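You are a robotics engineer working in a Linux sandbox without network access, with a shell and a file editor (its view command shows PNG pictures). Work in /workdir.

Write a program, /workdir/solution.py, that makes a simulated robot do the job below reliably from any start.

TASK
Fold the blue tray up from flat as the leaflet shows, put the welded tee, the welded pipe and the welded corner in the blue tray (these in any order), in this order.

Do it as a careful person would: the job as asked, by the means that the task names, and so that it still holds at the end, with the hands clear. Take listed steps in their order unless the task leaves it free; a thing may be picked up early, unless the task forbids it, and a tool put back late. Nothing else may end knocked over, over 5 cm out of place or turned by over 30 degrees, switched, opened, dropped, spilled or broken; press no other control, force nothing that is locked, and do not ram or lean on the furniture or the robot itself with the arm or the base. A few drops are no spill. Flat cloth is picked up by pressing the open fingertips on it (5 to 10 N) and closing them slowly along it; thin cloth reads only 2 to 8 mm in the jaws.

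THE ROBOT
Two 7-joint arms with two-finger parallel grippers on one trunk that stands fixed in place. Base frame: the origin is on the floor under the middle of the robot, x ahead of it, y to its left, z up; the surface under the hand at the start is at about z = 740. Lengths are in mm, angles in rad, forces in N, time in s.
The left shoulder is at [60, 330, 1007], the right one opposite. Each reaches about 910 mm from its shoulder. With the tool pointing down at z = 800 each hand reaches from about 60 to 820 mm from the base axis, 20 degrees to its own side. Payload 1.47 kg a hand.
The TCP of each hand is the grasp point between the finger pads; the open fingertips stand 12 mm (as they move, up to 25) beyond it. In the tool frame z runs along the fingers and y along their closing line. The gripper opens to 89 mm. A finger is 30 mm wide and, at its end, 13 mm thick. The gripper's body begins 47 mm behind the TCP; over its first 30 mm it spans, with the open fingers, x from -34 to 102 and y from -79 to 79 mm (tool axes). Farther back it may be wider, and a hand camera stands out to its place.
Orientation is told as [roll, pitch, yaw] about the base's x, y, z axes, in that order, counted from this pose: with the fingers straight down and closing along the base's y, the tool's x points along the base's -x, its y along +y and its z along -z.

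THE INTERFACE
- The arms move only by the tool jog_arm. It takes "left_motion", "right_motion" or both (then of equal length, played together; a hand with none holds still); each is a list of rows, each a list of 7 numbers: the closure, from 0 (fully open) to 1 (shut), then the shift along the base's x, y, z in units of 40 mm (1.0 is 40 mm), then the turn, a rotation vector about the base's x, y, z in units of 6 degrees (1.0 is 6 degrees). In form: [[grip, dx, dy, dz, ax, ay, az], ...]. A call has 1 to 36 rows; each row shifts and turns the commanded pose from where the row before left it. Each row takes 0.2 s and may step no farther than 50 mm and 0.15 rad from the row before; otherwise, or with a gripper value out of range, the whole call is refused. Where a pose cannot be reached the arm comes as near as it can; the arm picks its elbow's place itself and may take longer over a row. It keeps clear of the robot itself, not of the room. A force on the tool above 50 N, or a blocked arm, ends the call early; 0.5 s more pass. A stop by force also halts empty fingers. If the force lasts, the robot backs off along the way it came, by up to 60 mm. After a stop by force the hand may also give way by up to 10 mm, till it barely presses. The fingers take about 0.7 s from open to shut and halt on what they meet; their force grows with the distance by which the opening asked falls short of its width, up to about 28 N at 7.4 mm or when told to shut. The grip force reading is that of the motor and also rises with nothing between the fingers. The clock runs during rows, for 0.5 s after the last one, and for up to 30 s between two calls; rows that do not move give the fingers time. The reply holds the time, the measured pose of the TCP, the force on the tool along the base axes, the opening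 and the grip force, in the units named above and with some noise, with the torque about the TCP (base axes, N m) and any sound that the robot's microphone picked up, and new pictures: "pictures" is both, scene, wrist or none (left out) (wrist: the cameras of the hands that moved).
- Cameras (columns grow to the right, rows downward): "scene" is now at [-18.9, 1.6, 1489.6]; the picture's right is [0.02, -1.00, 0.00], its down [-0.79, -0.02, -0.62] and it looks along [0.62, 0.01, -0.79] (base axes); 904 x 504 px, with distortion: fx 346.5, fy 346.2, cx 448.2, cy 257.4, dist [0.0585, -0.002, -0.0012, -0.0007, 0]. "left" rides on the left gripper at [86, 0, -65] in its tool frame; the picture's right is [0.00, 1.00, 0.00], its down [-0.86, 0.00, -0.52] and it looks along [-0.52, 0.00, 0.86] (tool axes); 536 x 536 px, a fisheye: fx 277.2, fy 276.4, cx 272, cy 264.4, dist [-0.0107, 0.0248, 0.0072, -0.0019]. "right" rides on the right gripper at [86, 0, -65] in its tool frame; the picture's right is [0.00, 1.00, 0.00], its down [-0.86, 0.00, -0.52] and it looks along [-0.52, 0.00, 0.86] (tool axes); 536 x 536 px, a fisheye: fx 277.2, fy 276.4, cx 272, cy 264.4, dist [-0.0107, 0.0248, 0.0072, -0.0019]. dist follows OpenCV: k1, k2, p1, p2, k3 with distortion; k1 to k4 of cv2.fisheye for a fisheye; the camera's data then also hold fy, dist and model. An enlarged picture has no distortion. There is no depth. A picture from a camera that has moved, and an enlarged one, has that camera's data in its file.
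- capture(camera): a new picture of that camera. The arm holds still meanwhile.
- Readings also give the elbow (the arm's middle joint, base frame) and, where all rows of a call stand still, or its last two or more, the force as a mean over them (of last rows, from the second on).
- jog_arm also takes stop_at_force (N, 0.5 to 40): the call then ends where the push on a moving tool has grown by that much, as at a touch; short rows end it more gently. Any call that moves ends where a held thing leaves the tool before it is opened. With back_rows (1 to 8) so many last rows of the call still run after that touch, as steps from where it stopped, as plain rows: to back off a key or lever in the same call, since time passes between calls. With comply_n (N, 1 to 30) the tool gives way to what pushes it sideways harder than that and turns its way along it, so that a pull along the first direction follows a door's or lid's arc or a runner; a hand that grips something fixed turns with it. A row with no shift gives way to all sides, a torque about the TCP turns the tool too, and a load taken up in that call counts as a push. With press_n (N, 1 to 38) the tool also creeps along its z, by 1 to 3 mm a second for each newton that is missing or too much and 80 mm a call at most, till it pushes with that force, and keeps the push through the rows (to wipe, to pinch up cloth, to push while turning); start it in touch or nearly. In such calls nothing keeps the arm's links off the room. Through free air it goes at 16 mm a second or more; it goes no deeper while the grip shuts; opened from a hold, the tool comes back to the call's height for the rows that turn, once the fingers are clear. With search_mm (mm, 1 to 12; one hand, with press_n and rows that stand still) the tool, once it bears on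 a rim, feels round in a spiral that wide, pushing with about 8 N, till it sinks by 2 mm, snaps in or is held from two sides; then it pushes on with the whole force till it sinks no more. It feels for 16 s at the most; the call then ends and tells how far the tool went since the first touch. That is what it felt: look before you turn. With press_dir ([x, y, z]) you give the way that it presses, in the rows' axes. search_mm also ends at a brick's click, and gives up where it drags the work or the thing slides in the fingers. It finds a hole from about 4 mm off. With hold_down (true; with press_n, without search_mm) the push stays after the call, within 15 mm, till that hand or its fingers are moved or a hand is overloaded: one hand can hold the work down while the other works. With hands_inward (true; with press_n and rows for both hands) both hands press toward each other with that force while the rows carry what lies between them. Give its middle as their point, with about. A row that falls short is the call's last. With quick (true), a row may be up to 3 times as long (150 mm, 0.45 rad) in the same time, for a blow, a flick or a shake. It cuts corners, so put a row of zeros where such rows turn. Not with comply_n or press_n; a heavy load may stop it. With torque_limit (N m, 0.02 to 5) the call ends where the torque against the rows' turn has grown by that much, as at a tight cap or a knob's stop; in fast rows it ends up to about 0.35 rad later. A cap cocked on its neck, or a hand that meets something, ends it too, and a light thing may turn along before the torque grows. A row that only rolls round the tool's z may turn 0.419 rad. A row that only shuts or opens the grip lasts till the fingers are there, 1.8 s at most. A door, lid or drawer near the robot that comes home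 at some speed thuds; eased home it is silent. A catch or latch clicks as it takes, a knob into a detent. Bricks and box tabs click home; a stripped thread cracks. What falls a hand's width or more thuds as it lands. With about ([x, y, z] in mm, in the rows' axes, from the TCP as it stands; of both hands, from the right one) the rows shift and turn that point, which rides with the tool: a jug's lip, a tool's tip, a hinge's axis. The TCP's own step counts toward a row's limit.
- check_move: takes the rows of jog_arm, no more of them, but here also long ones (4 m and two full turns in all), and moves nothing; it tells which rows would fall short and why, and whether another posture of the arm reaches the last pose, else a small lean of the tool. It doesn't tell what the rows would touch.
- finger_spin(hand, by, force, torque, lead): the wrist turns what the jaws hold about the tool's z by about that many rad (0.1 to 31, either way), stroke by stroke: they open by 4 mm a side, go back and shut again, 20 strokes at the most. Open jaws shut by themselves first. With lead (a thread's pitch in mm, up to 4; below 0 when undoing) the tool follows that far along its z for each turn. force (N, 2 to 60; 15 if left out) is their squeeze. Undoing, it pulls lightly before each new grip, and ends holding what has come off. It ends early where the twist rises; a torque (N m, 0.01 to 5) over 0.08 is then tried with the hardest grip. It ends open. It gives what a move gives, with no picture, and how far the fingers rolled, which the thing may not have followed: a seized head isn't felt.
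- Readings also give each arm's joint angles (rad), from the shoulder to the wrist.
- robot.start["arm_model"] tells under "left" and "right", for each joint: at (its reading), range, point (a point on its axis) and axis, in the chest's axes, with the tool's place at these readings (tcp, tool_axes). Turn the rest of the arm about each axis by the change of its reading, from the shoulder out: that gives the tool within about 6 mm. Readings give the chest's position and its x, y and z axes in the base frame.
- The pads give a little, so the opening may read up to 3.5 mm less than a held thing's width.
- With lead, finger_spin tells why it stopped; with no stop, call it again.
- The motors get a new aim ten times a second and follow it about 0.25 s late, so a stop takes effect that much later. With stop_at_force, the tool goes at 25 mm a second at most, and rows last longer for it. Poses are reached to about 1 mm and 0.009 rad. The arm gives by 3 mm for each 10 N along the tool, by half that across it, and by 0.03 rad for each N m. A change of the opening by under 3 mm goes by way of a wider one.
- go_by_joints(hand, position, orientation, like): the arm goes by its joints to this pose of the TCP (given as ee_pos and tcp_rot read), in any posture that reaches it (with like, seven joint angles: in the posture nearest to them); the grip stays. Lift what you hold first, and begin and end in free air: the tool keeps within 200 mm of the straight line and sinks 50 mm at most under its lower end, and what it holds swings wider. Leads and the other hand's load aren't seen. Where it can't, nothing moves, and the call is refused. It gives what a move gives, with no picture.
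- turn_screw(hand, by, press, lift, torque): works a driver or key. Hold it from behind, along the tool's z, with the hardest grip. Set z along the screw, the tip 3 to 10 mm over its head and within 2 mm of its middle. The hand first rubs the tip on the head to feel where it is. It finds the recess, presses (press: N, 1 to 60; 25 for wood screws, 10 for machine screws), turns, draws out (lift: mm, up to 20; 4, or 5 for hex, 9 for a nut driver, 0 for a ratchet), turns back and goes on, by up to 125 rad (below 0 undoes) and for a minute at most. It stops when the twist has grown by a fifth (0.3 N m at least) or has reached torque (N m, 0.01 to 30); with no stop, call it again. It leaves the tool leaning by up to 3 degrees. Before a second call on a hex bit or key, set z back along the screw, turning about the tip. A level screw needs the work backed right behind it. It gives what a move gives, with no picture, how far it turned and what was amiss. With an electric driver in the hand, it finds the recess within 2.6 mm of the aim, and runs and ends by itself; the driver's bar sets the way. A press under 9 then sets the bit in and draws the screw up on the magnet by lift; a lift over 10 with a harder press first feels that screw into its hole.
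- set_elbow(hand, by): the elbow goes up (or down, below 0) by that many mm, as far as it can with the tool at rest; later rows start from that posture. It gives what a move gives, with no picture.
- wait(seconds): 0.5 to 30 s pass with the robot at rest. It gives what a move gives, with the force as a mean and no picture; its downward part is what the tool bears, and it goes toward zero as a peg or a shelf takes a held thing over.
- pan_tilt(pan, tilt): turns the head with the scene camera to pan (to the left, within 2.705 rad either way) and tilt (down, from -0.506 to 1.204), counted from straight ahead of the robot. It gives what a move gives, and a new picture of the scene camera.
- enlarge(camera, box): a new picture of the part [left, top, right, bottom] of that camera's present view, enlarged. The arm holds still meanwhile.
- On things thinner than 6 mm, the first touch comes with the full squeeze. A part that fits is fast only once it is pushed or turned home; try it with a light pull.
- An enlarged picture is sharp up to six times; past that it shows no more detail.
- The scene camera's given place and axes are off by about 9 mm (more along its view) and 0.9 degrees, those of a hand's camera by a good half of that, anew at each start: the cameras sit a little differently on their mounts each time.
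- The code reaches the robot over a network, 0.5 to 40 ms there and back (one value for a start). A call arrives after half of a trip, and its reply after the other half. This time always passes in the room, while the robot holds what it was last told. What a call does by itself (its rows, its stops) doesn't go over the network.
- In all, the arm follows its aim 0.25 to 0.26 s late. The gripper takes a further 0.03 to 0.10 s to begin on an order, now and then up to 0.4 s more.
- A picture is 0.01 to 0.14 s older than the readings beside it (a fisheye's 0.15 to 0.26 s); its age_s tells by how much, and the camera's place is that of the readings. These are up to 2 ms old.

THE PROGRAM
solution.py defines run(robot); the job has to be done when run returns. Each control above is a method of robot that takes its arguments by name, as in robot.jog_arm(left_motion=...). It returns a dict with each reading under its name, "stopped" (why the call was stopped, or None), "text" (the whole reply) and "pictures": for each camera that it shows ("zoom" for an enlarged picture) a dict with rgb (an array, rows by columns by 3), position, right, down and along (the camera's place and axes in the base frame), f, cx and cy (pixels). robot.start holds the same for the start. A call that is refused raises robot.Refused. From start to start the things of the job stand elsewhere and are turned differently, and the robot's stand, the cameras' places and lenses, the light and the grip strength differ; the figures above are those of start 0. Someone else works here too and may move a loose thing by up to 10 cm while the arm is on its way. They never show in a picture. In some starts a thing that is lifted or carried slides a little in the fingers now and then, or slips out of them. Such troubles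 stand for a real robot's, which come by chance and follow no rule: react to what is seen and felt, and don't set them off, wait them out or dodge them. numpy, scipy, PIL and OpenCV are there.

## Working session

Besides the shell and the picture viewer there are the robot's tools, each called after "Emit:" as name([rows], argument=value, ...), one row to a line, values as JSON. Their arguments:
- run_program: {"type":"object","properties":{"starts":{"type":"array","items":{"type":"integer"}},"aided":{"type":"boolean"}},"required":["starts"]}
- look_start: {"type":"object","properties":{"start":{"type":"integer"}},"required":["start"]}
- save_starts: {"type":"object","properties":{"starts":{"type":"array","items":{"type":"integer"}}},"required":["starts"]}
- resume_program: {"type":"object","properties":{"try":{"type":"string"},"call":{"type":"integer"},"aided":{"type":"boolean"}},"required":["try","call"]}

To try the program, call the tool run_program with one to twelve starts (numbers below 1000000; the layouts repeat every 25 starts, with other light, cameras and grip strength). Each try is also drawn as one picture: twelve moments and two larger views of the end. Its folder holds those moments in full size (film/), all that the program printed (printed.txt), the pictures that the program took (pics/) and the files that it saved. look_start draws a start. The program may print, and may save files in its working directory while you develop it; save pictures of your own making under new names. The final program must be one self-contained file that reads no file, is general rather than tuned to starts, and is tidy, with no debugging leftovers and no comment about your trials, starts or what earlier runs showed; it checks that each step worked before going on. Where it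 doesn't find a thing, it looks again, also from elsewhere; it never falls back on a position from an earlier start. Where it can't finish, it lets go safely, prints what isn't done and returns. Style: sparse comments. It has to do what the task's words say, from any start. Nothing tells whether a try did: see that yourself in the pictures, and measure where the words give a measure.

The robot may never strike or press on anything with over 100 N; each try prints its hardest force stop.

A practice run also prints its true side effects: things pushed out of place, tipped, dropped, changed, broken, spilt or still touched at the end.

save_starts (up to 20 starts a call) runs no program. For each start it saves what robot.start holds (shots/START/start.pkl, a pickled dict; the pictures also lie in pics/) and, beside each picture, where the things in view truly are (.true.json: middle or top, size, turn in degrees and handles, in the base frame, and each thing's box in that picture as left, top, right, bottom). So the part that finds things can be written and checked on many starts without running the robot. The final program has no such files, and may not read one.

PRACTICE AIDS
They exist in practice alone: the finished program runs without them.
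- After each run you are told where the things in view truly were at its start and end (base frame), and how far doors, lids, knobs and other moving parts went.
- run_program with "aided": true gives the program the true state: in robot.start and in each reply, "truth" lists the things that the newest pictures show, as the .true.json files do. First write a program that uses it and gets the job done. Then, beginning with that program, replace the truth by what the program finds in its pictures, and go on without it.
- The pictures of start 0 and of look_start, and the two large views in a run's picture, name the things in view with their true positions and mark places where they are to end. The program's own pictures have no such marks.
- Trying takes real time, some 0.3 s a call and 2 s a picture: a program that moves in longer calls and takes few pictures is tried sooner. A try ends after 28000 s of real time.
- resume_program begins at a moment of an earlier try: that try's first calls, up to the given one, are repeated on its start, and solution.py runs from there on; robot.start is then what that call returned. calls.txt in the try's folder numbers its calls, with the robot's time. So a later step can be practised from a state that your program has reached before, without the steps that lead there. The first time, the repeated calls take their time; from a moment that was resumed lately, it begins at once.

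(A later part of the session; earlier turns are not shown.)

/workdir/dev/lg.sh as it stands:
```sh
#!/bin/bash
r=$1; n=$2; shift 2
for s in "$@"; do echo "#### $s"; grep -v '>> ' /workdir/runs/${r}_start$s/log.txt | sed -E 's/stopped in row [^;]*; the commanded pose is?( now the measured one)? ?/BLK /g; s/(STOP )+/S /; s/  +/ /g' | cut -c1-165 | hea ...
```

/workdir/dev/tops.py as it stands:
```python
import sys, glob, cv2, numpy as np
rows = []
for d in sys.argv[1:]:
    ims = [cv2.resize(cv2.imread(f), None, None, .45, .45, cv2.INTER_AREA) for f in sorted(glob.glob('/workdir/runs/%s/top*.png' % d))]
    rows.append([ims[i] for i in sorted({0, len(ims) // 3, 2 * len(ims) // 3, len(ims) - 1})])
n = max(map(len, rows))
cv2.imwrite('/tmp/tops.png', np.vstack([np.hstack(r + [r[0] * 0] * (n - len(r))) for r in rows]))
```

```bash
cd /workdir; ls src dev; wc -l src/*.py; cat src/f_job.py
```

```text
dev:
arms.py
clear.py
d_free_081.py
d_free_087.py
d_free_089.py
d_free_090.py
d_free_091.py
d_free_093.py
d_free_094.py
d_free_095.py
d_free_098.py
d_free_pin.py
e1.py
e10.py
e11.py
e12.py
e13.py
e14.py
e15.py
e16.py
e17.py
e18.py
e19.py
e2.py
e20.py
e21.py
e3.py
e4.py
e5.py
e6.py
e7.py
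e8.py
e9.py
ends.py
f_job_098.py
kin.py
lg.sh
lib0.py
mk.sh
mock.py
mont.py
pair.py
sol_063.py
sol_074.py
sol_098.py
sol_first_full.py
sol_fold_ok.py
steps.py
top.py
tops.py
toy
x_run_081.py
x_run_091.py
x_run_093.py

src:
a_base.py
b_tray.py
c_eyes.py
c_see.py
d_fold.py
d_free.py
dev.sh
e_parts.py
f_job.py
mk.sh
ortho.py
rec.py
resume.py
sub.py
t1.py
t2.py
t3.py
t_load.py
x_click.py
x_close.py
x_fold.py
x_jam.py
x_job.py
x_run.py
x_survey.py
y_truth.py
z_dbg.py
   248 src/a_base.py
   168 src/b_tray.py
    84 src/c_eyes.py
   270 src/c_see.py
   322 src/d_fold.py
   179 src/d_free.py
    83 src/e_parts.py
   241 src/f_job.py
    14 src/ortho.py
    15 src/rec.py
     3 src/resume.py
     2 src/sub.py
    18 src/t1.py
    11 src/t2.py
    11 src/t3.py
    13 src/t_load.py
    18 src/x_click.py
     7 src/x_close.py
    50 src/x_fold.py
    44 src/x_jam.py
    77 src/x_job.py
    26 src/x_run.py
    34 src/x_survey.py
    15 src/y_truth.py
    46 src/z_dbg.py
  1999 total


# Half sizes of the rectangles round the blank that have to be free of parts while it is slid and while it is folded.
SLIDING_ROOM = ((170, 205), (105, 320), (210, 110))
FOLDING_ROOM = ((175, 205), (100, 370), (210, 110))
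# Freeing the blank is given up after so many pushes without gain, or so many seconds.
PATIENCE, LONGEST = 3, 6000


class Job:
    def __init__(self, robot):
        self.arms = Arms(robot)
        self.eyes = Eyes(self.arms)
        self.tray = self.table = self.leaflet_home = None
        self.parts, self.inside = [], []
        self.locked = set()

    def look(self):
        self.arms.rest(*HANDS)
        self.tray = self.eyes.measure(self.tray)

    def glance(self):
        """Finds the flat blank, the table and the leaflet in pictures of one moment."""
        self.arms.rest(*HANDS)
        self.tray = self.eyes.calibrate(self.eyes.search(Tray(0, 0, 0)), roving=())
        self.table = Table(self.eyes.wide())

    def survey(self):
        """Finds the table, the leaflet and the parts that are not in the tray."""
        self.look()
        self.table = Table(self.eyes.wide())
        missing = [name for name in PRISMS if all(name != part.name for part in self.inside)]
        self.parts = self.eyes.find_parts(self.table, self.things(), missing)

    def things(self, *parts):
        return [self.tray, *parts] + ([self.table.leaflet] if self.table.leaflet else [])

    def attempt(self, step, *args):
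        """Runs a step. If it goes wrong, the fingers let go and the hands rise."""
        try:
            step(*args)
            return True
        except Trouble as trouble:
            print(f'{step.__name__}: {trouble}')
            self.arms.withdraw()
            return False

    def caught(self):
        """How deep the blank reaches under the leaflet; None if it lies clear of it."""
        points = under(self.tray, self.table.leaflet) if self.table.leaflet else ()
        return points[:, 0].max() if len(points) else None

    def tidy_leaflet(self):
        """Puts the leaflet back if freeing the blank has moved it, unless the blank has come to lie in its place."""
        for _ in range(3):
            leaflet, home = self.table.leaflet, self.leaflet_home
            if not (leaflet and home and apart(leaflet, home, 30, 12)):
                return
            if self.caught() is not None:
                self.attempt(Catch(self.arms, self.tray, leaflet).drag, home)
            elif not len(under(self.tray, home)):
                self.attempt(put_back, self.arms, leaflet, home)
            self.glance()

    def free_blank(self):
        """If the blank is caught under the leaflet: draws both nearer and pushes the leaflet back, while that gains."""
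        self.glance()
        least, idle, drags = np.inf, 0, 0
        while (depth := self.caught()) is not None:
            leaflet = self.table.leaflet
            home = self.leaflet_home = self.leaflet_home or leaflet
            if depth < least - 3:
                least, idle = depth, 0
            astray = depth > least + 15 or apart(leaflet, home, 130, 30)
            if astray or idle >= PATIENCE or self.arms.state['clock'] > LONGEST:
                self.tidy_leaflet()
                raise GiveUp('the blank stays caught under the leaflet')
            catch, near = Catch(self.arms, self.tray, leaflet), home.shifted(-np.clip(depth + 20, 28, 70) * home.rot[:, 0])
            if drags < 2 and apart(leaflet, near, 25, 8):
                self.attempt(catch.drag, near)
                drags += 1
            else:
                self.attempt(catch.push, home)
                idle, drags = idle + 1, 0
            self.glance()
            if not self.table.leaflet:
                raise GiveUp('the leaflet is out of sight and may still hold the blank')
        self.tidy_leaflet()

    def stations(self):
        """The poses through which the blank slides to where both hands can work on it."""
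        front = self.table.front(40)
        x = front + 170 if front < 345 else min(front + 110, max(500, front + 85))
        goal, now = vec(max(x, 470), 40, 0), self.tray.pose()
        count = int(max(abs(now[2]) / 12, norm(goal[:2] - now[:2]) / 40)) + 1
        return np.linspace(now, goal, count + 1)

    def in_the_way(self, place, stations, margin=0):
        rooms = [(station, SLIDING_ROOM) for station in stations] + [(stations[-1], FOLDING_ROOM)]
        return any(np.all(np.abs(Thing(*station).local(place)[:2]) < vec(*half) + margin)
                   for station, halves in rooms for half in halves)

    def parking_place(self, hand, part, stations):
        """The nearest free place out of the blank's way, else one from where the other hand can take the part on."""
        others = cloud(self.things(*[p for p in self.parts if p.name != part.name]))
        places = [place for place in (vec(x, y, TABLE) for x in range(360, 720, 20) for y in range(-610, 611, 20))
                  if self.table.margin(place) > 55 and 330 < norm(place - shoulder(hand)) < 630
                  and norm((others - place)[:, :2]).min() > 65]
        places = ([place for place in places if not self.in_the_way(place, stations, 15)]
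                  or [place for place in places if place[1] * SIDE[hand] < -25])
        if not places:
            raise Trouble(f'no room to put the {part.name} aside')
        place = min(places, key=lambda place: norm(place - part.centre))
        swing = heading(place - shoulder(hand)) - heading(part.centre - shoulder(hand))
        return part.moved(*place[:2], part.yaw + swing)

    def shift_part(self, part, stations=None):
        """Puts a part in the tray, or aside if the blank has stations to pass or the part is too far off for that."""
        hand, others = nearer_hand(part.centre), [p for p in self.parts if p is not part]
        hover(self.arms, hand, part.centre, 130, self.things(*self.parts))
        views = [self.eyes.around(hand, [part.centre], 75, 0.8)]
        part = max(climb(part, views, (4, 2, 1, 0.5)), read_part([part.name], part.centre, views),
                   key=lambda p: likeness(p, views))
        if coverage(part, views) < 0.7:
            raise Trouble(f'the {part.name} is not where it was')
        grasp = plan_grasp(self.arms, hand, part, self.things(*others))
        aside = stations is not None or grasp.lean
        if aside:
            goal = self.parking_place(hand, part, self.stations()[-1:] if stations is None else stations)
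        else:
            goal = goal_in_tray(hand, grasp, self.tray, self.inside)
        pick(self.arms, hand, grasp)
        bring(self.arms, hand, grasp, goal, 0 if aside else CARD)
        if not aside:
            self.inside.append(goal)

    def place_blank(self):
        for _ in range(12):
            self.survey()
            stations = self.stations()
            blocking = [part for part in self.parts if self.in_the_way(part.centre, stations)]
            if blocking:
                self.attempt(self.shift_part, min(blocking, key=lambda part: part.centre[0]), stations)
            elif np.any(np.abs(stations[-1] - stations[0]) > (8, 20, 4)):
                self.attempt(carry, self.arms, self.tray, stations[1:])
                self.tray = self.tray.moved(*stations[-1])
            else:
                return
        raise GiveUp('the blank could not be slid to a place to fold it')

    def close_end(self, hand):
        arms, tray, end, other = self.arms, self.tray, SIDE[hand], OTHER[hand]
        (hold_end if -end in self.locked else brace_ears)(arms, tray, other)
        clicks = arms.clicks
        pinched = (pinch_end if tray.bend['outer', end] > 80 else roll_end)(arms, tray, hand)
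        let_go(arms, other)
        if pinched:
            press_home(arms, tray, hand)
        if arms.clicks > clicks:
            self.locked.add(end)
        leave_end(arms, hand)

    def next_fold(self, tried):
        """The step that the tray needs next, with its arguments, and the bends that it should leave."""
        bend, given = self.tray.bend, (self.arms, self.tray)
        self.locked = {end for end in self.locked if bend['outer', end] > 80}
        ends = [((self.close_end, hand), {(name, end): 90 for name in ('outer', 'strip', 'inner')}, end)
                for hand, end in SIDE.items() if end not in self.locked]
        for step, expected, end in ends:
            if bend['outer', end] > 25:
                return step, expected
        if not self.locked:
            if min(bend['wall', s] for s in SIGNS) < 6:
                return (prise_walls, *given, tried[prise_walls]), {('wall', s): 11 for s in SIGNS}
            for hand, side in SIDE.items():
                if bend['wall', side] < 65:
                    return (raise_wall, *given, hand), {('wall', side): 82}
        for hand, end in SIDE.items():
            sides = [s for s in (-1, 1) if bend['ear', s, end] < (84 if tried[fold_ears] < 6 else 70)]
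            if sides:
                return (fold_ears, *given, hand, sides), {('ear', s, end): 90 for s in sides}
        if not self.locked:
            if min(self.tray.flap(e) for e in SIGNS) < 7:
                return (prise_flaps, *given, tried[prise_flaps]), {('inner', e): 13 for e in SIGNS}
            if min(bend['wall', s] for s in SIGNS) < 79.5 and tried[tuck_walls] < 2:
                return (tuck_walls, *given, 'left', SIGNS), {('wall', s): 82 for s in SIGNS}
        return ends[0][:2] if ends else (None, None)

    def fold(self):
        tried = Counter()
        while True:
            step, expected = self.next_fold(tried)
            if not step:
                return
            tried[step[0]] += 1
            if tried[step[0]] > 8:
                raise GiveUp(f'{step[0].__name__} failed again and again')
            if self.attempt(*step):
                self.tray = self.tray.bent(expected)
            self.look()

    def check_inside(self):
        """Looks down into the tray and notes which parts lie there."""
        hover(self.arms, 'left', self.tray.at(40, 0, 0), 190, self.things())
        view = self.eyes.around('left', self.tray.solids(), 10, 0.8)
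        self.inside = read_contents(self.tray, view, self.inside)

    def fill(self):
        for _ in range(12):
            self.survey()
            if self.parts:
                if self.attempt(self.shift_part, min(self.parts, key=lambda part: part.centre[0])):
                    continue
            self.attempt(self.check_inside)
            if len(self.inside) == len(PRISMS):
                return
        raise GiveUp('not all parts were found and moved')

    def work(self):
        self.arms.rest(*HANDS)
        self.eyes.turn_head(0, 0.9)
        self.free_blank()
        self.tray = self.eyes.calibrate(Tray(*self.tray.pose()))
        self.place_blank()
        self.tidy_leaflet()
        self.tray = self.eyes.calibrate(self.tray)
        self.fold()
        self.fill()


def run(robot):
    job = Job(robot)
    try:
        job.work()
    except (GiveUp, Trouble, robot.Refused) as reason:
        job.arms.withdraw()
        left = ['folding the tray'] * (len(job.locked) < 2)
        left += [f'the {name}' for name in PRISMS if all(name != part.name for part in job.inside)]
        print(f'Not done: {", ".join(left)} ({reason}).')
    with suppress(GiveUp):
        job.arms.rest(*HANDS)
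```

```bash
cd /workdir; dev/lg.sh 099 22 92 142 104 129 | cut -c1-220
```

```text
#### 92
== 11 t=12 T 642 -42 2 L 736 11 13 w:43@-53 e:46@89 i:1@190 | true T 648 -38 2
== 32 t=49 T 599 -46 9 L 686 18 20 w:44@-53 e:46@90 e:1@-157 i:2@189 | true T 604 -40 9
== 53 t=86 T 596 -44 9 L 684 19 20 w:44@-52 e:46@91 e:0@-156 i:2@190 | true T 602 -39 9
 95 t=150 e1.0 P [-94 45] [ 3 -1] [ 8 -1 32] F [36 51] [-22 1 12] T 631 -24 8 L 722 37 18 w:40@-51 e:41@86 e:1@-156
S == 164 t=269 T 524 73 11 L 550 137 19 f:35@-60 w:98@-65 e:98@75 e:66@-189 o:45@80 s:42@116 i:47@149 o:6@-188 | true T 419 73 11
== 186 t=310 T 441 -5 27 | true T 441 -4 28
Not done: folding the tray, the tee, the pipe, the corner (the blank stays caught under the leaflet).
#### 142
== 10 t=11 T 639 -42 1 L 733 10 13 w:44@-53 e:46@89 i:2@187 | true T 648 -38 2
== 31 t=48 T 594 -48 6 L 684 10 17 w:44@-52 e:47@90 e:1@-157 i:2@188 | true T 603 -43 6
== 52 t=84 T 590 -48 7 L 679 11 18 w:45@-52 e:47@90 e:1@-157 i:3@187 | true T 598 -42 7
 92 t=144 e1.0 P [-101 42] [ 1 -2] [ 4 -4 35] F [42 51] [-20 0 10] T 630 -27 6 L 723 31 17 w:41@-51 e:44@85
S == 152 t=248 T 606 47 15 L 651 138 24 f:3@26 w:65@-59 e:66@61 e:32@-196 o:14@65 s:11@101 i:16@134 | true T 523 63 16
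S drag: BLK 
== 167 t=280 T 473 66 13 L 598 155 26 e:1@86 | true T 479 68 14
S drag: BLK 
 > 175 right hand out of reach, approached as far as the arm can: row 5 (row 5: joint 3, 7 at its end (1 is at the shoulder); short by 37.0 mm and 0.017 rad)
== 182 t=314 T 555 18 19 L 638 167 24 w:1@-10 | true T 561 22 20
S drag: BLK 
== 197 t=349 T 590 -38 20 L 645 168 25 w:1@-71 | true T 597 -35 21
Not done: folding the tray, the tee, the pipe, the corner (the blank stays caught under the leaflet).
#### 104
== 10 t=12 T 569 -12 52 L 768 -28 10 e:2@5 i:13@-84 | true T 574 -5 54
S drag: BLK 
== 25 t=44 T 558 -32 57 L 760 -47 15 e:3@22 i:13@-68 | true T 562 -27 59
S 44 t=88 e0.3 P [-46 -52] [-10 7] [0 0 2] F [ 8 -61] [0 0 0] T 580 -50 61 L 791 -65 19 e:0@34 i:10@-53
S 65 t=108 e0.4 P [-57 -47] [-14 13] [-1 1 6] F [ 20 -62] [-6 0 4] T 592 -36 55 L 805 -87 16 e:1@50 i:6@-38
S 81 t=124 e0.5 P [-73 -53] [-8 15] [ 0 4 23] F [ 33 -61] [-3 1 3] T 599 -17 57 L 822 -73 10 i:5@-25
S 108 t=150 e0.8 P [-106 -69] [ 0 11] [ 2 6 32] F [ 53 -61] [-7 1 5] T 614 18 56 L 841 -61 4 i:4@-5
S == 140 t=188 T 620 70 45 L 827 -76 6 e:3@116 i:9@24 | true T 626 83 46
== 162 t=226 T 595 70 48 L 816 -88 9 i:4@46 | true T 603 78 49
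== 184 t=271 T 585 81 48 L 807 -102 8 e:1@158 i:7@70 | true T 593 92 48
== 245 t=357 T 625 84 42 L 830 -168 2 i:6@119 | true T 632 91 43
S drag: BLK 
== 261 t=390 T 604 91 40 L 805 -181 1 i:3@130 | true T 615 89 41
S drag: BLK 
== 276 t=423 T 622 53 39 L 819 -222 0 i:3@131 | true T 633 50 40
S drag: BLK 
== 291 t=457 T 628 26 38 L 818 -254 -1 i:3@130 | true T 639 23 38
Not done: folding the tray, the tee, the pipe, the corner (the blank stays caught under the leaflet).
#### 129
== 10 t=12 T 571 -11 52 L 769 -27 10 e:3@5 i:13@-84 | true T 575 -5 53
== 31 t=51 T 560 -34 58 L 764 -50 16 e:3@26 i:12@-64 | true T 562 -30 60
S 54 t=99 e0.3 P [-47 -52] [-9 8] [-3 2 11] F [ 10 -58] [1 0 1] T 585 -50 61 L 797 -71 19 e:1@41 i:11@-47
S 73 t=118 e0.5 P [-63 -60] [-10 12] [-8 11 30] F [ 20 -60] [-12 -1 4] T 590 -28 57 L 805 -75 16 i:8@-34
== 123 t=172 T 622 32 52 L 830 -56 6 e:1@78 i:17@-9 | true T 627 44 53
== 144 t=212 T 551 41 53 L 758 -58 6 e:2@90 i:20@2 | true T 552 46 54
== 165 t=250 T 541 33 56 L 752 -64 7 e:3@100 i:23@11 | true T 541 36 57
S 205 t=311 e1.0 P [-61 -49] [2 2] [ 7 -1 33] F [25 7] [-16 -2 9] T 575 5 65 L 786 -60 8 e:0@96 i:32@5
BLK == 288 t=399 T 624 -14 67 L 830 -57 7 e:2@81 i:38@-13 | true T 624 -7 67
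== 309 t=440 T 590 -4 66 L 796 -52 7 e:2@84 i:38@-9 | true T 590 2 67
== 330 t=478 T 583 -2 66 L 789 -51 7 e:2@87 i:38@-7 | true T 583 4 67
== 351 t=516 T 579 0 67 L 787 -49 8 e:2@89 i:38@-4 | true T 579 6 68
Not done: folding the tray, the tee, the pipe, the corner (the blank stays caught under the leaflet).
```

```bash
cd /workdir; cat src/d_free.py; dev/lg.sh 099 30 97 117 79 | cut -c1-200; python3 dev/tops.py 099_start92 099_start142 099_start104
```

```text
def under(tray, leaflet):
    """The flat blank's rim points that lie behind the leaflet's foot, or nearly so, in the leaflet's axes."""
    points = leaflet.local(Tray(*tray.pose()).points())
    return points[(points[:, 0] > -5) & (np.abs(points[:, 1]) < leaflet.HALF + 5)]


def apart(leaflet, other, mm, degrees):
    middles = [easel.at(Leaflet.DEPTH / 2, 0, 0) for easel in (leaflet, other)]
    return norm(middles[0] - middles[1]) > mm or abs(leaflet.yaw - other.yaw) > degrees


def between(leaflet, goal):
    """The leaflet at short steps on its way to a goal."""
    count = int(norm((goal.pose() - leaflet.pose()) * (1, 1, 4)) / 6) + 2
    return [leaflet.moved(*pose) for pose in np.linspace(leaflet.pose(), goal.pose(), count)]


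class Edge:
    """A hand whose fingers lean toward a yaw, told by the middle of their lowest edge."""

    def __init__(self, arms, hand, yaw, lean, width, camera_above=True):
        self.arms, self.hand, self.yaw, self.grip = arms, hand, yaw, closure(width)
        self.tilt = ry(-lean) @ rz(180 * camera_above) @ DOWN
        self.corner = vec(-15 if camera_above else 15, 0, finger_length(self.grip))

    def pose(self, point, drawn_back=0, turned=0):
        rot = rz(self.yaw + turned) @ self.tilt
        return point - rot @ (self.corner + UP * drawn_back), rot, self.grip

    def where(self):
        place, rot = self.arms.pose(self.hand)
        return place + rot @ self.corner

    def force(self):
        return self.arms.force(self.hand)

    def corrected(self, change):
        """The way to an aim that changes the force on the edge by so much."""
        step = -0.8 * self.arms.give(self.hand, change)
        place, rot = self.arms.aim[self.hand]
        return [self.pose(place + rot @ self.corner + step * min(1, 12 / (norm(step) + 0.1)))]

    def turning_point(self):
        """A waypoint at which the wrist is halfway round to the pose with the camera above."""
        return vec(540, 330 * SIDE[self.hand], 960), rz(100 * SIDE[self.hand]) @ DOWN, self.grip


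def body(pose):
    boxes = [np.stack(np.meshgrid(*(np.linspace(*span, 6) for span in box)), axis=-1) for box in HAND_BODY]
    return pose[0] + np.reshape(boxes, (-1, 3)) @ pose[1].T


class Catch:
    """The blank caught under the leaflet's foot. One hand pins the blank, the other can push the leaflet off it."""
    PUSH, PRESS = 27, 35

    def __init__(self, arms, tray, leaflet):
        self.arms, self.tray, self.leaflet = arms, tray, leaflet
        depths, places, _ = under(tray, leaflet).T
        self.depth, self.line = depths.max(), np.clip(np.average(places, weights=(depths + 6) ** 3), -180, 180)
        self.fence = Edge(arms, nearer_hand(self.post(0, 0)), leaflet.yaw, 35, OPENING)
        self.pin = None
        spots = {leaflet_spot: self.room(leaflet.at(*leaflet_spot, CARD)) - 0.5 * abs(leaflet_spot[1] - self.line)
                 for leaflet_spot in ((-x, self.line + y) for x in range(150, 280, 10) for y in range(-120, 121, 10))}
        self.spots = [leaflet.at(*spot, CARD) for spot in sorted(spots, key=spots.get, reverse=True)]

    def room(self, spot):
        """How far the blank can creep away under the fingers on a spot."""
        return next((d for d in range(0, 55, 5) if not all(
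            self.tray.covers(spot + self.leaflet.rot @ vec(-d, 33 * s, 0)) for s in SIGNS)), 55) or -999

    def post(self, gap, height):
        return self.leaflet.at(-gap, np.clip(self.line, -148, 148), height)

    def bear(self, seconds, changes):
        """Changes the forces on the hands and lets them settle. False if a jolt came between."""
        try:
            self.arms.both({edge.hand: edge.corrected(change) for edge, change in changes}, step=4)
        except Trouble:
            return False
        if self.arms.call('wait', seconds=seconds)['stopped']:
            self.arms.aim.update({edge.hand: self.arms.pose(edge.hand) for edge, _ in changes})
            return False
        return True

    def way_to(self, spot):
        return [self.pin.pose(spot + (0, aside * SIDE[self.pin.hand], 0), 25 + aside / 2) for aside in (160, 110, 70, 35, 0)]

    def pin_down(self, force, width):
        """Presses on the best spot that the other hand leaves free, and returns it."""
        pin = self.pin = Edge(self.arms, OTHER[self.fence.hand], 0, 33, width, camera_above=False)
        arms, other = self.arms, body(self.arms.pose(self.fence.hand))
        for spot, turned in product(self.spots[:40], (15, 30, 0)):
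            pin.yaw = self.leaflet.yaw - turned * SIDE[pin.hand]
            way = self.way_to(spot)
            free = self.room(spot) > 10 and min(clearance(pose, other) for pose in way) > 10
            if free and arms.reaches(pin.hand, *way, pin.pose(spot)):
                arms.move(pin.hand, *way)
                arms.settle(pin.hand)
                with suppress(Trouble):
                    arms.move(pin.hand, pin.pose(spot - arms.give(pin.hand, UP * force)), step=6)
                return spot
        raise Trouble('no place to pin the blank')

    def unpin(self):
        for _ in range(3):
            self.bear(0.5, [(self.pin, UP * 3 - self.pin.force())])
        for _ in range(3):
            with suppress(Trouble):
                return self.arms.move(self.pin.hand, *self.way_to(vec(*self.pin.where()[:2], TABLE + CARD))[::-1], step=20)

    def drag(self, goal):
        """Slides the blank under the fingertips so that the leaflet, if it comes along, arrives at the goal."""
        spot = self.leaflet.local(self.pin_down(22, 44))
        arms, pin, leaflet = self.arms, self.pin, self.leaflet
        sink = arms.give(pin.hand, UP * 22)
        arms.move(pin.hand, *[pin.pose(easel.at(*spot) - sink, 0, easel.yaw - leaflet.yaw) for easel in between(leaflet, goal)])
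        pin.yaw += goal.yaw - leaflet.yaw
        self.unpin()

    def lean(self, spot, effort):
        """One round of steering the fence toward its push and the pin toward its spot. False at a jolt."""
        fence, pin, axes = self.fence, self.pin, self.leaflet.rot
        force, off = fence.force() @ axes, (fence.where() - self.post(0, 14)) @ axes
        push = min(self.PUSH * effort, 10 - force[0])
        at_fence = axes @ (vec(-push, 0.5 * off[1], 0.5 * (push + off[2])) - force)
        press, hold = 8 + (self.PRESS - 8) * effort, 2 * (pin.where() - spot) * (1, 1, 0)
        hold *= min(1, 0.7 * max(0, min(press, pin.force()[2])) / (norm(hold) + 0.1))
        at_pin = np.clip(hold + UP * press - pin.force(), -10, 10) * (0.5, 0.5, 1)
        size = max(norm(at_fence), norm(at_pin))
        return self.bear(0.5 if size > 5 or effort < 1 else 5 if size > 3 else 20, [(fence, at_fence), (pin, at_pin)])

    def push(self, home):
        """Leans on the leaflet's foot till the leaflet has crept off the pinned blank, or it is time to look."""
        arms, fence, ahead = self.arms, self.fence, self.leaflet.rot[:, 0]
        arms.move(fence.hand, fence.turning_point(), fence.pose(self.post(30, 150)), fence.pose(self.post(30, 14)))
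        arms.move(fence.hand, fence.pose(self.post(6, 14)), step=8)
        # Open fingers fold inward under this load; shut ones prop each other.
        spot, pin = self.pin_down(20, 0), self.pin
        travel = min(self.depth + 45, self.leaflet.local(home.centre)[0] + 45)
        until, effort, jolts, held_at = arms.state['clock'] + 1800, 0.5, 0, np.inf
        while arms.state['clock'] < until and jolts < 12 and pin.where()[2] > TABLE - 9:
            advance = (fence.where() - self.post(0, 14)) @ ahead
            if fence.force() @ ahead < -12:
                held_at = advance
            if advance > min(travel, held_at + 14):
                break
            if self.lean(spot, effort):
                effort, jolts = min(1, effort + 0.04), max(0, jolts - 0.1)
            else:
                effort, jolts = max(0.3, 0.65 * effort), jolts + 1
        for _ in range(3):
            self.bear(0.5, [(fence, -fence.force()), (pin, UP * 20 - pin.force())])
        place = fence.where() - ahead * 25
        self.unpin()
        arms.move(fence.hand, fence.pose(place), fence.pose(place + UP * 140), fence.turning_point())


def put_back(arms, leaflet, home):
    """Slides the leaflet, held lightly between its board's side edges."""
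    def poses(hand, easel, *spots):
        return [edges[hand].pose(easel.at(x, (Leaflet.HALF + 13 + gap) * SIDE[hand], z), 0, easel.yaw) for x, gap, z in spots]

    edges, ways = {}, {}
    for hand in HANDS:
        for lean in 45, 55, 65:
            edges[hand] = Edge(arms, hand, 0, lean, 0)
            ways[hand] = [edges[hand].turning_point(), *poses(hand, leaflet, (-30, 30, 120), (34, 30, 50))]
            if arms.reaches(hand, *ways[hand], *poses(hand, leaflet, (40, 0, 14))):
                break
    for hand in HANDS:
        arms.move(hand, *ways[hand])
    arms.settle(*HANDS)
    arms.both({hand: poses(hand, leaflet, (34, 25, 14), (34, -6, 14)) for hand in HANDS}, step=6)
    arms.both({hand: [poses(hand, easel, (34, -6, 14))[0] for easel in between(leaflet, home)] + STILL * 2 for hand in HANDS})
    arms.both({hand: poses(hand, home, (34, 15, 16)) for hand in HANDS}, step=4)
    arms.both({hand: poses(hand, home, (34, 25, 60), (-50, 30, 130)) for hand in HANDS})
#### 97
== 11 t=13 T 577 30 -49 L 772 -23 7 e:13@68 i:46@175 | true T 590 29 -50
S drag: BLK 
== 26 t=46 T 576 35 -51 L 774 -25 7 e:13@76 i:48@175 | true T 588 35 -52
S drag: BLK 
== 41 t=76 T 573 27 -51 L 773 -32 8 e:12@78 i:48@176 | true T 586 26 -51
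 79 t=138 e1.0 P [-69 47] [ 5 -1] [11 0 34] F [ 16 152] [-23 0 11] T 601 24 -52 L 800 -37 8 e:11@76 i:47@175
== 159 t=290 T 613 34 -55 L 821 -32 7 e:2@71 i:41@174 | true T 625 33 -55
S drag: BLK 
== 174 t=325 T 561 33 -54 L 769 -30 8 e:3@72 i:42@174 | true T 574 34 -54
== 195 t=362 T 543 37 -53 L 747 -25 8 e:8@75 i:46@175 | true T 555 38 -53
 233 t=422 e1.0 P [-53 43] [ 4 -2] [ 8 -2 40] F [ 26 155] [-22 2 13] T 578 44 -52 L 776 -19 8 e:12@78 i:49@176
BLK 268 t=487 e0.9 P [-59 32] [ 6 -2] [14 -1 31] F [ 40 151] [-20 0 10] T 591 46 -53 L 790 -20 8 e:12@78 i:49@176
== 354 t=700 T 606 54 -56 L 814 -16 7 e:2@72 i:43@174 | true T 617 54 -56
== 375 t=740 T 556 46 -53 L 764 -15 8 e:3@73 i:43@174 | true T 568 48 -54
== 396 t=776 T 537 43 -51 L 741 -16 9 e:8@76 i:47@175 | true T 549 44 -52
 434 t=853 e1.0 P [-55 48] [ 5 -1] [12 0 28] F [ 21 154] [-17 1 12] T 569 47 -51 L 768 -12 9 e:13@78 s:0@125 i:50@176
BLK 449 t=867 e0.9 P [-56 44] [ 6 -1] [10 -3 34] F [ 25 153] [-20 1 11] T 574 48 -51 L 772 -12 9 e:14@79 s:1@127 i:51@166
 537 t=1072 e1.0 P [-74 13] [6 0] [13 1 35] F [ 68 148] [-22 -2 14] T 606 53 -54 L 814 -11 9 e:4@74 i:45@174
== 579 t=1136 T 606 59 -54 L 812 -4 7 e:4@72 i:43@174 | true T 620 60 -55
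== 600 t=1174 T 557 47 -51 L 761 -11 9 e:8@74 i:46@175 | true T 569 47 -52
== 621 t=1211 T 539 35 -49 L 740 -17 10 e:12@77 i:47@176 | true T 550 33 -49
 659 t=1271 e1.0 P [-61 59] [ 5 -2] [11 0 34] F [ 17 153] [-25 1 15] T 567 33 -47 L 764 -15 10 e:15@73 i:47@177
 709 t=1480 e1.0 P [-73 42] [8 0] [15 1 36] F [ 41 151] [-20 -1 12] T 591 37 -47 L 788 -14 10 e:15@76 i:48@179
 757 t=1684 e1.0 P [-84 28] [ 7 -1] [14 0 34] F [ 61 149] [-24 1 11] T 609 39 -46 L 806 -15 10 e:16@82 i:47@182
BLK 792 t=1772 e0.9 P [-89 17] [ 7 -1] [14 -2 31] F [ 71 151] [-22 1 10] T 621 42 -46 L 818 -12 10 e:16@82 i:47@182
== 834 t=1876 T 622 42 -46 L 819 -10 8 e:15@77 i:45@180 | true T 635 41 -47
S drag: BLK 
== 849 t=1908 T 566 26 -44 L 765 -15 11 e:14@74 i:45@179 | true T 579 26 -45
== 870 t=1947 T 547 24 -44 L 745 -15 11 e:15@72 i:45@178 | true T 560 23 -45
 908 t=2011 e1.0 P [-66 60] [ 6 -1] [13 1 34] F [ 16 152] [-22 0 11] T 574 28 -46 L 772 -15 12 e:16@72 s:2@126 i:50@166
#### 117
== 10 t=11 T 641 -47 1 L 736 5 13 w:43@-53 e:46@89 i:1@190 | true T 648 -38 2
== 31 t=48 T 597 -55 7 L 686 5 19 w:44@-52 e:46@90 e:0@-156 i:1@190 | true T 603 -46 8
== 52 t=85 T 597 -53 7 L 685 7 19 w:44@-52 e:46@91 e:1@-157 i:2@190 | true T 602 -43 8
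 94 t=150 e1.0 P [-94 40] [ 4 -1] [ 9 -1 33] F [36 50] [-21 1 13] T 631 -30 6 L 723 29 17 w:42@-53 e:44@84
S == 157 t=257 T 601 -22 19 | true T 472 73 16
Not done: folding the tray, the tee, the pipe, the corner (the leaflet is out of sight and may still hold the blank).
#### 79
== 10 t=11 T 568 -12 52 L 768 -28 10 e:2@5 i:12@-83 | true T 574 -6 54
== 31 t=54 T 557 -37 59 L 762 -50 17 e:2@25 i:12@-64 | true T 563 -31 60
S 52 t=98 e0.4 P [-47 -49] [-13 8] [-1 0 7] F [ 7 -58] [-3 -1 3] T 581 -56 63 L 795 -68 21 i:9@-48
S 65 t=111 e0.4 P [-54 -47] [-19 13] [-2 -1 12] F [ 14 -60] [-3 -1 3] T 582 -47 61 L 799 -76 19 i:9@-38
S 82 t=127 e0.5 P [-64 -48] [-21 16] [-5 1 16] F [ 17 -61] [-13 0 6] T 582 -36 61 L 801 -78 18 i:11@-25
== 180 t=284 T 610 55 54 L 829 -74 7 i:15@36 | true T 623 75 51
== 201 t=327 T 542 70 53 L 757 -73 7 e:2@136 i:19@48 | true T 547 75 54
== 222 t=368 T 527 63 56 L 748 -75 9 e:2@144 i:21@56 | true T 531 67 58
 266 t=433 e1.0 P [-71 -83] [8 2] [15 2 35] F [17 56] [-20 1 10] T 549 61 62 L 778 -69 10 i:22@65
== 382 t=631 T 559 68 74 L 825 -70 9 i:2@133 | true T 560 75 74
== 403 t=671 T 510 80 75 L 780 -56 10 i:1@137 | true T 511 86 76
== 424 t=710 T 495 89 75 L 766 -49 11 i:2@141 | true T 496 96 76
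 464 t=770 e1.0 P [-18 -92] [ 0 -1] [-1 -1 34] F [ 41 149] [-1 -1 1] T 508 99 75 L 807 -35 5
== 493 t=803 T 509 96 74 L 813 -37 5 | true T 509 99 75
== 499 t=803 T 509 96 74 L 814 -36 4 | true T 509 99 75
== 505 t=803 T 509 96 74 L 813 -37 5 | true T 509 99 75
== 511 t=803 T 509 96 74 L 814 -36 4 | true T 509 99 75
FREED t=803
532 509.1 99.8 74.6 W -1 -1 E+ 0 1 E- -0 0 F+ -0 -1 2 F- -0 -3 3 | 509.0 99.0 75.0 W 0 0 E+ 0 0 E- 0 0 F+ 0 -0 -0 F- 1 -0 -1
 parts tee/0(539 317 96) pipe/None(501 -252 0) corner/None(680 -271 201) front 321 leaflet 812 -36 4.5
 pick right pipe/None(502 -252 26) yaw -4 lean 0 w 32
 width 32.0
 to pipe/None(500 -350 14)
559 509.1 99.8 74.6 W -1 -1 E+ 0 1 E- -0 0 F+ -0 -1 2 F- -0 -4 4 | 509.0 99.0 75.0 W 0 0 E+ 0 0 E- 0 0 F+ 0 -0 -0 F- 1 -0 -1
 parts tee/0(538 317 96) pipe/None(499 -348 100) corner/None(680 -272 201) front 321 leaflet 811 -36 4.5
 pick left tee/0(539 318 97) yaw 187 lean -0 w 6
 width 6.0
 to tee/0(620 310 96)
586 509.1 99.9 74.6 W -1 -1 E+ 0 1 E- -0 0 F+ -1 -0 2 F- -0 -5 6 | 509.0 99.0 75.0 W 0 0 E+ 0 0 E- 0 0 F+ 0 -0 -0 F- 1 -0 -1
 parts tee/0(620 309 275) pipe/None(499 -348 58) corner/None(680 -272 201) front 321 leaflet 812 -36 4.5
```

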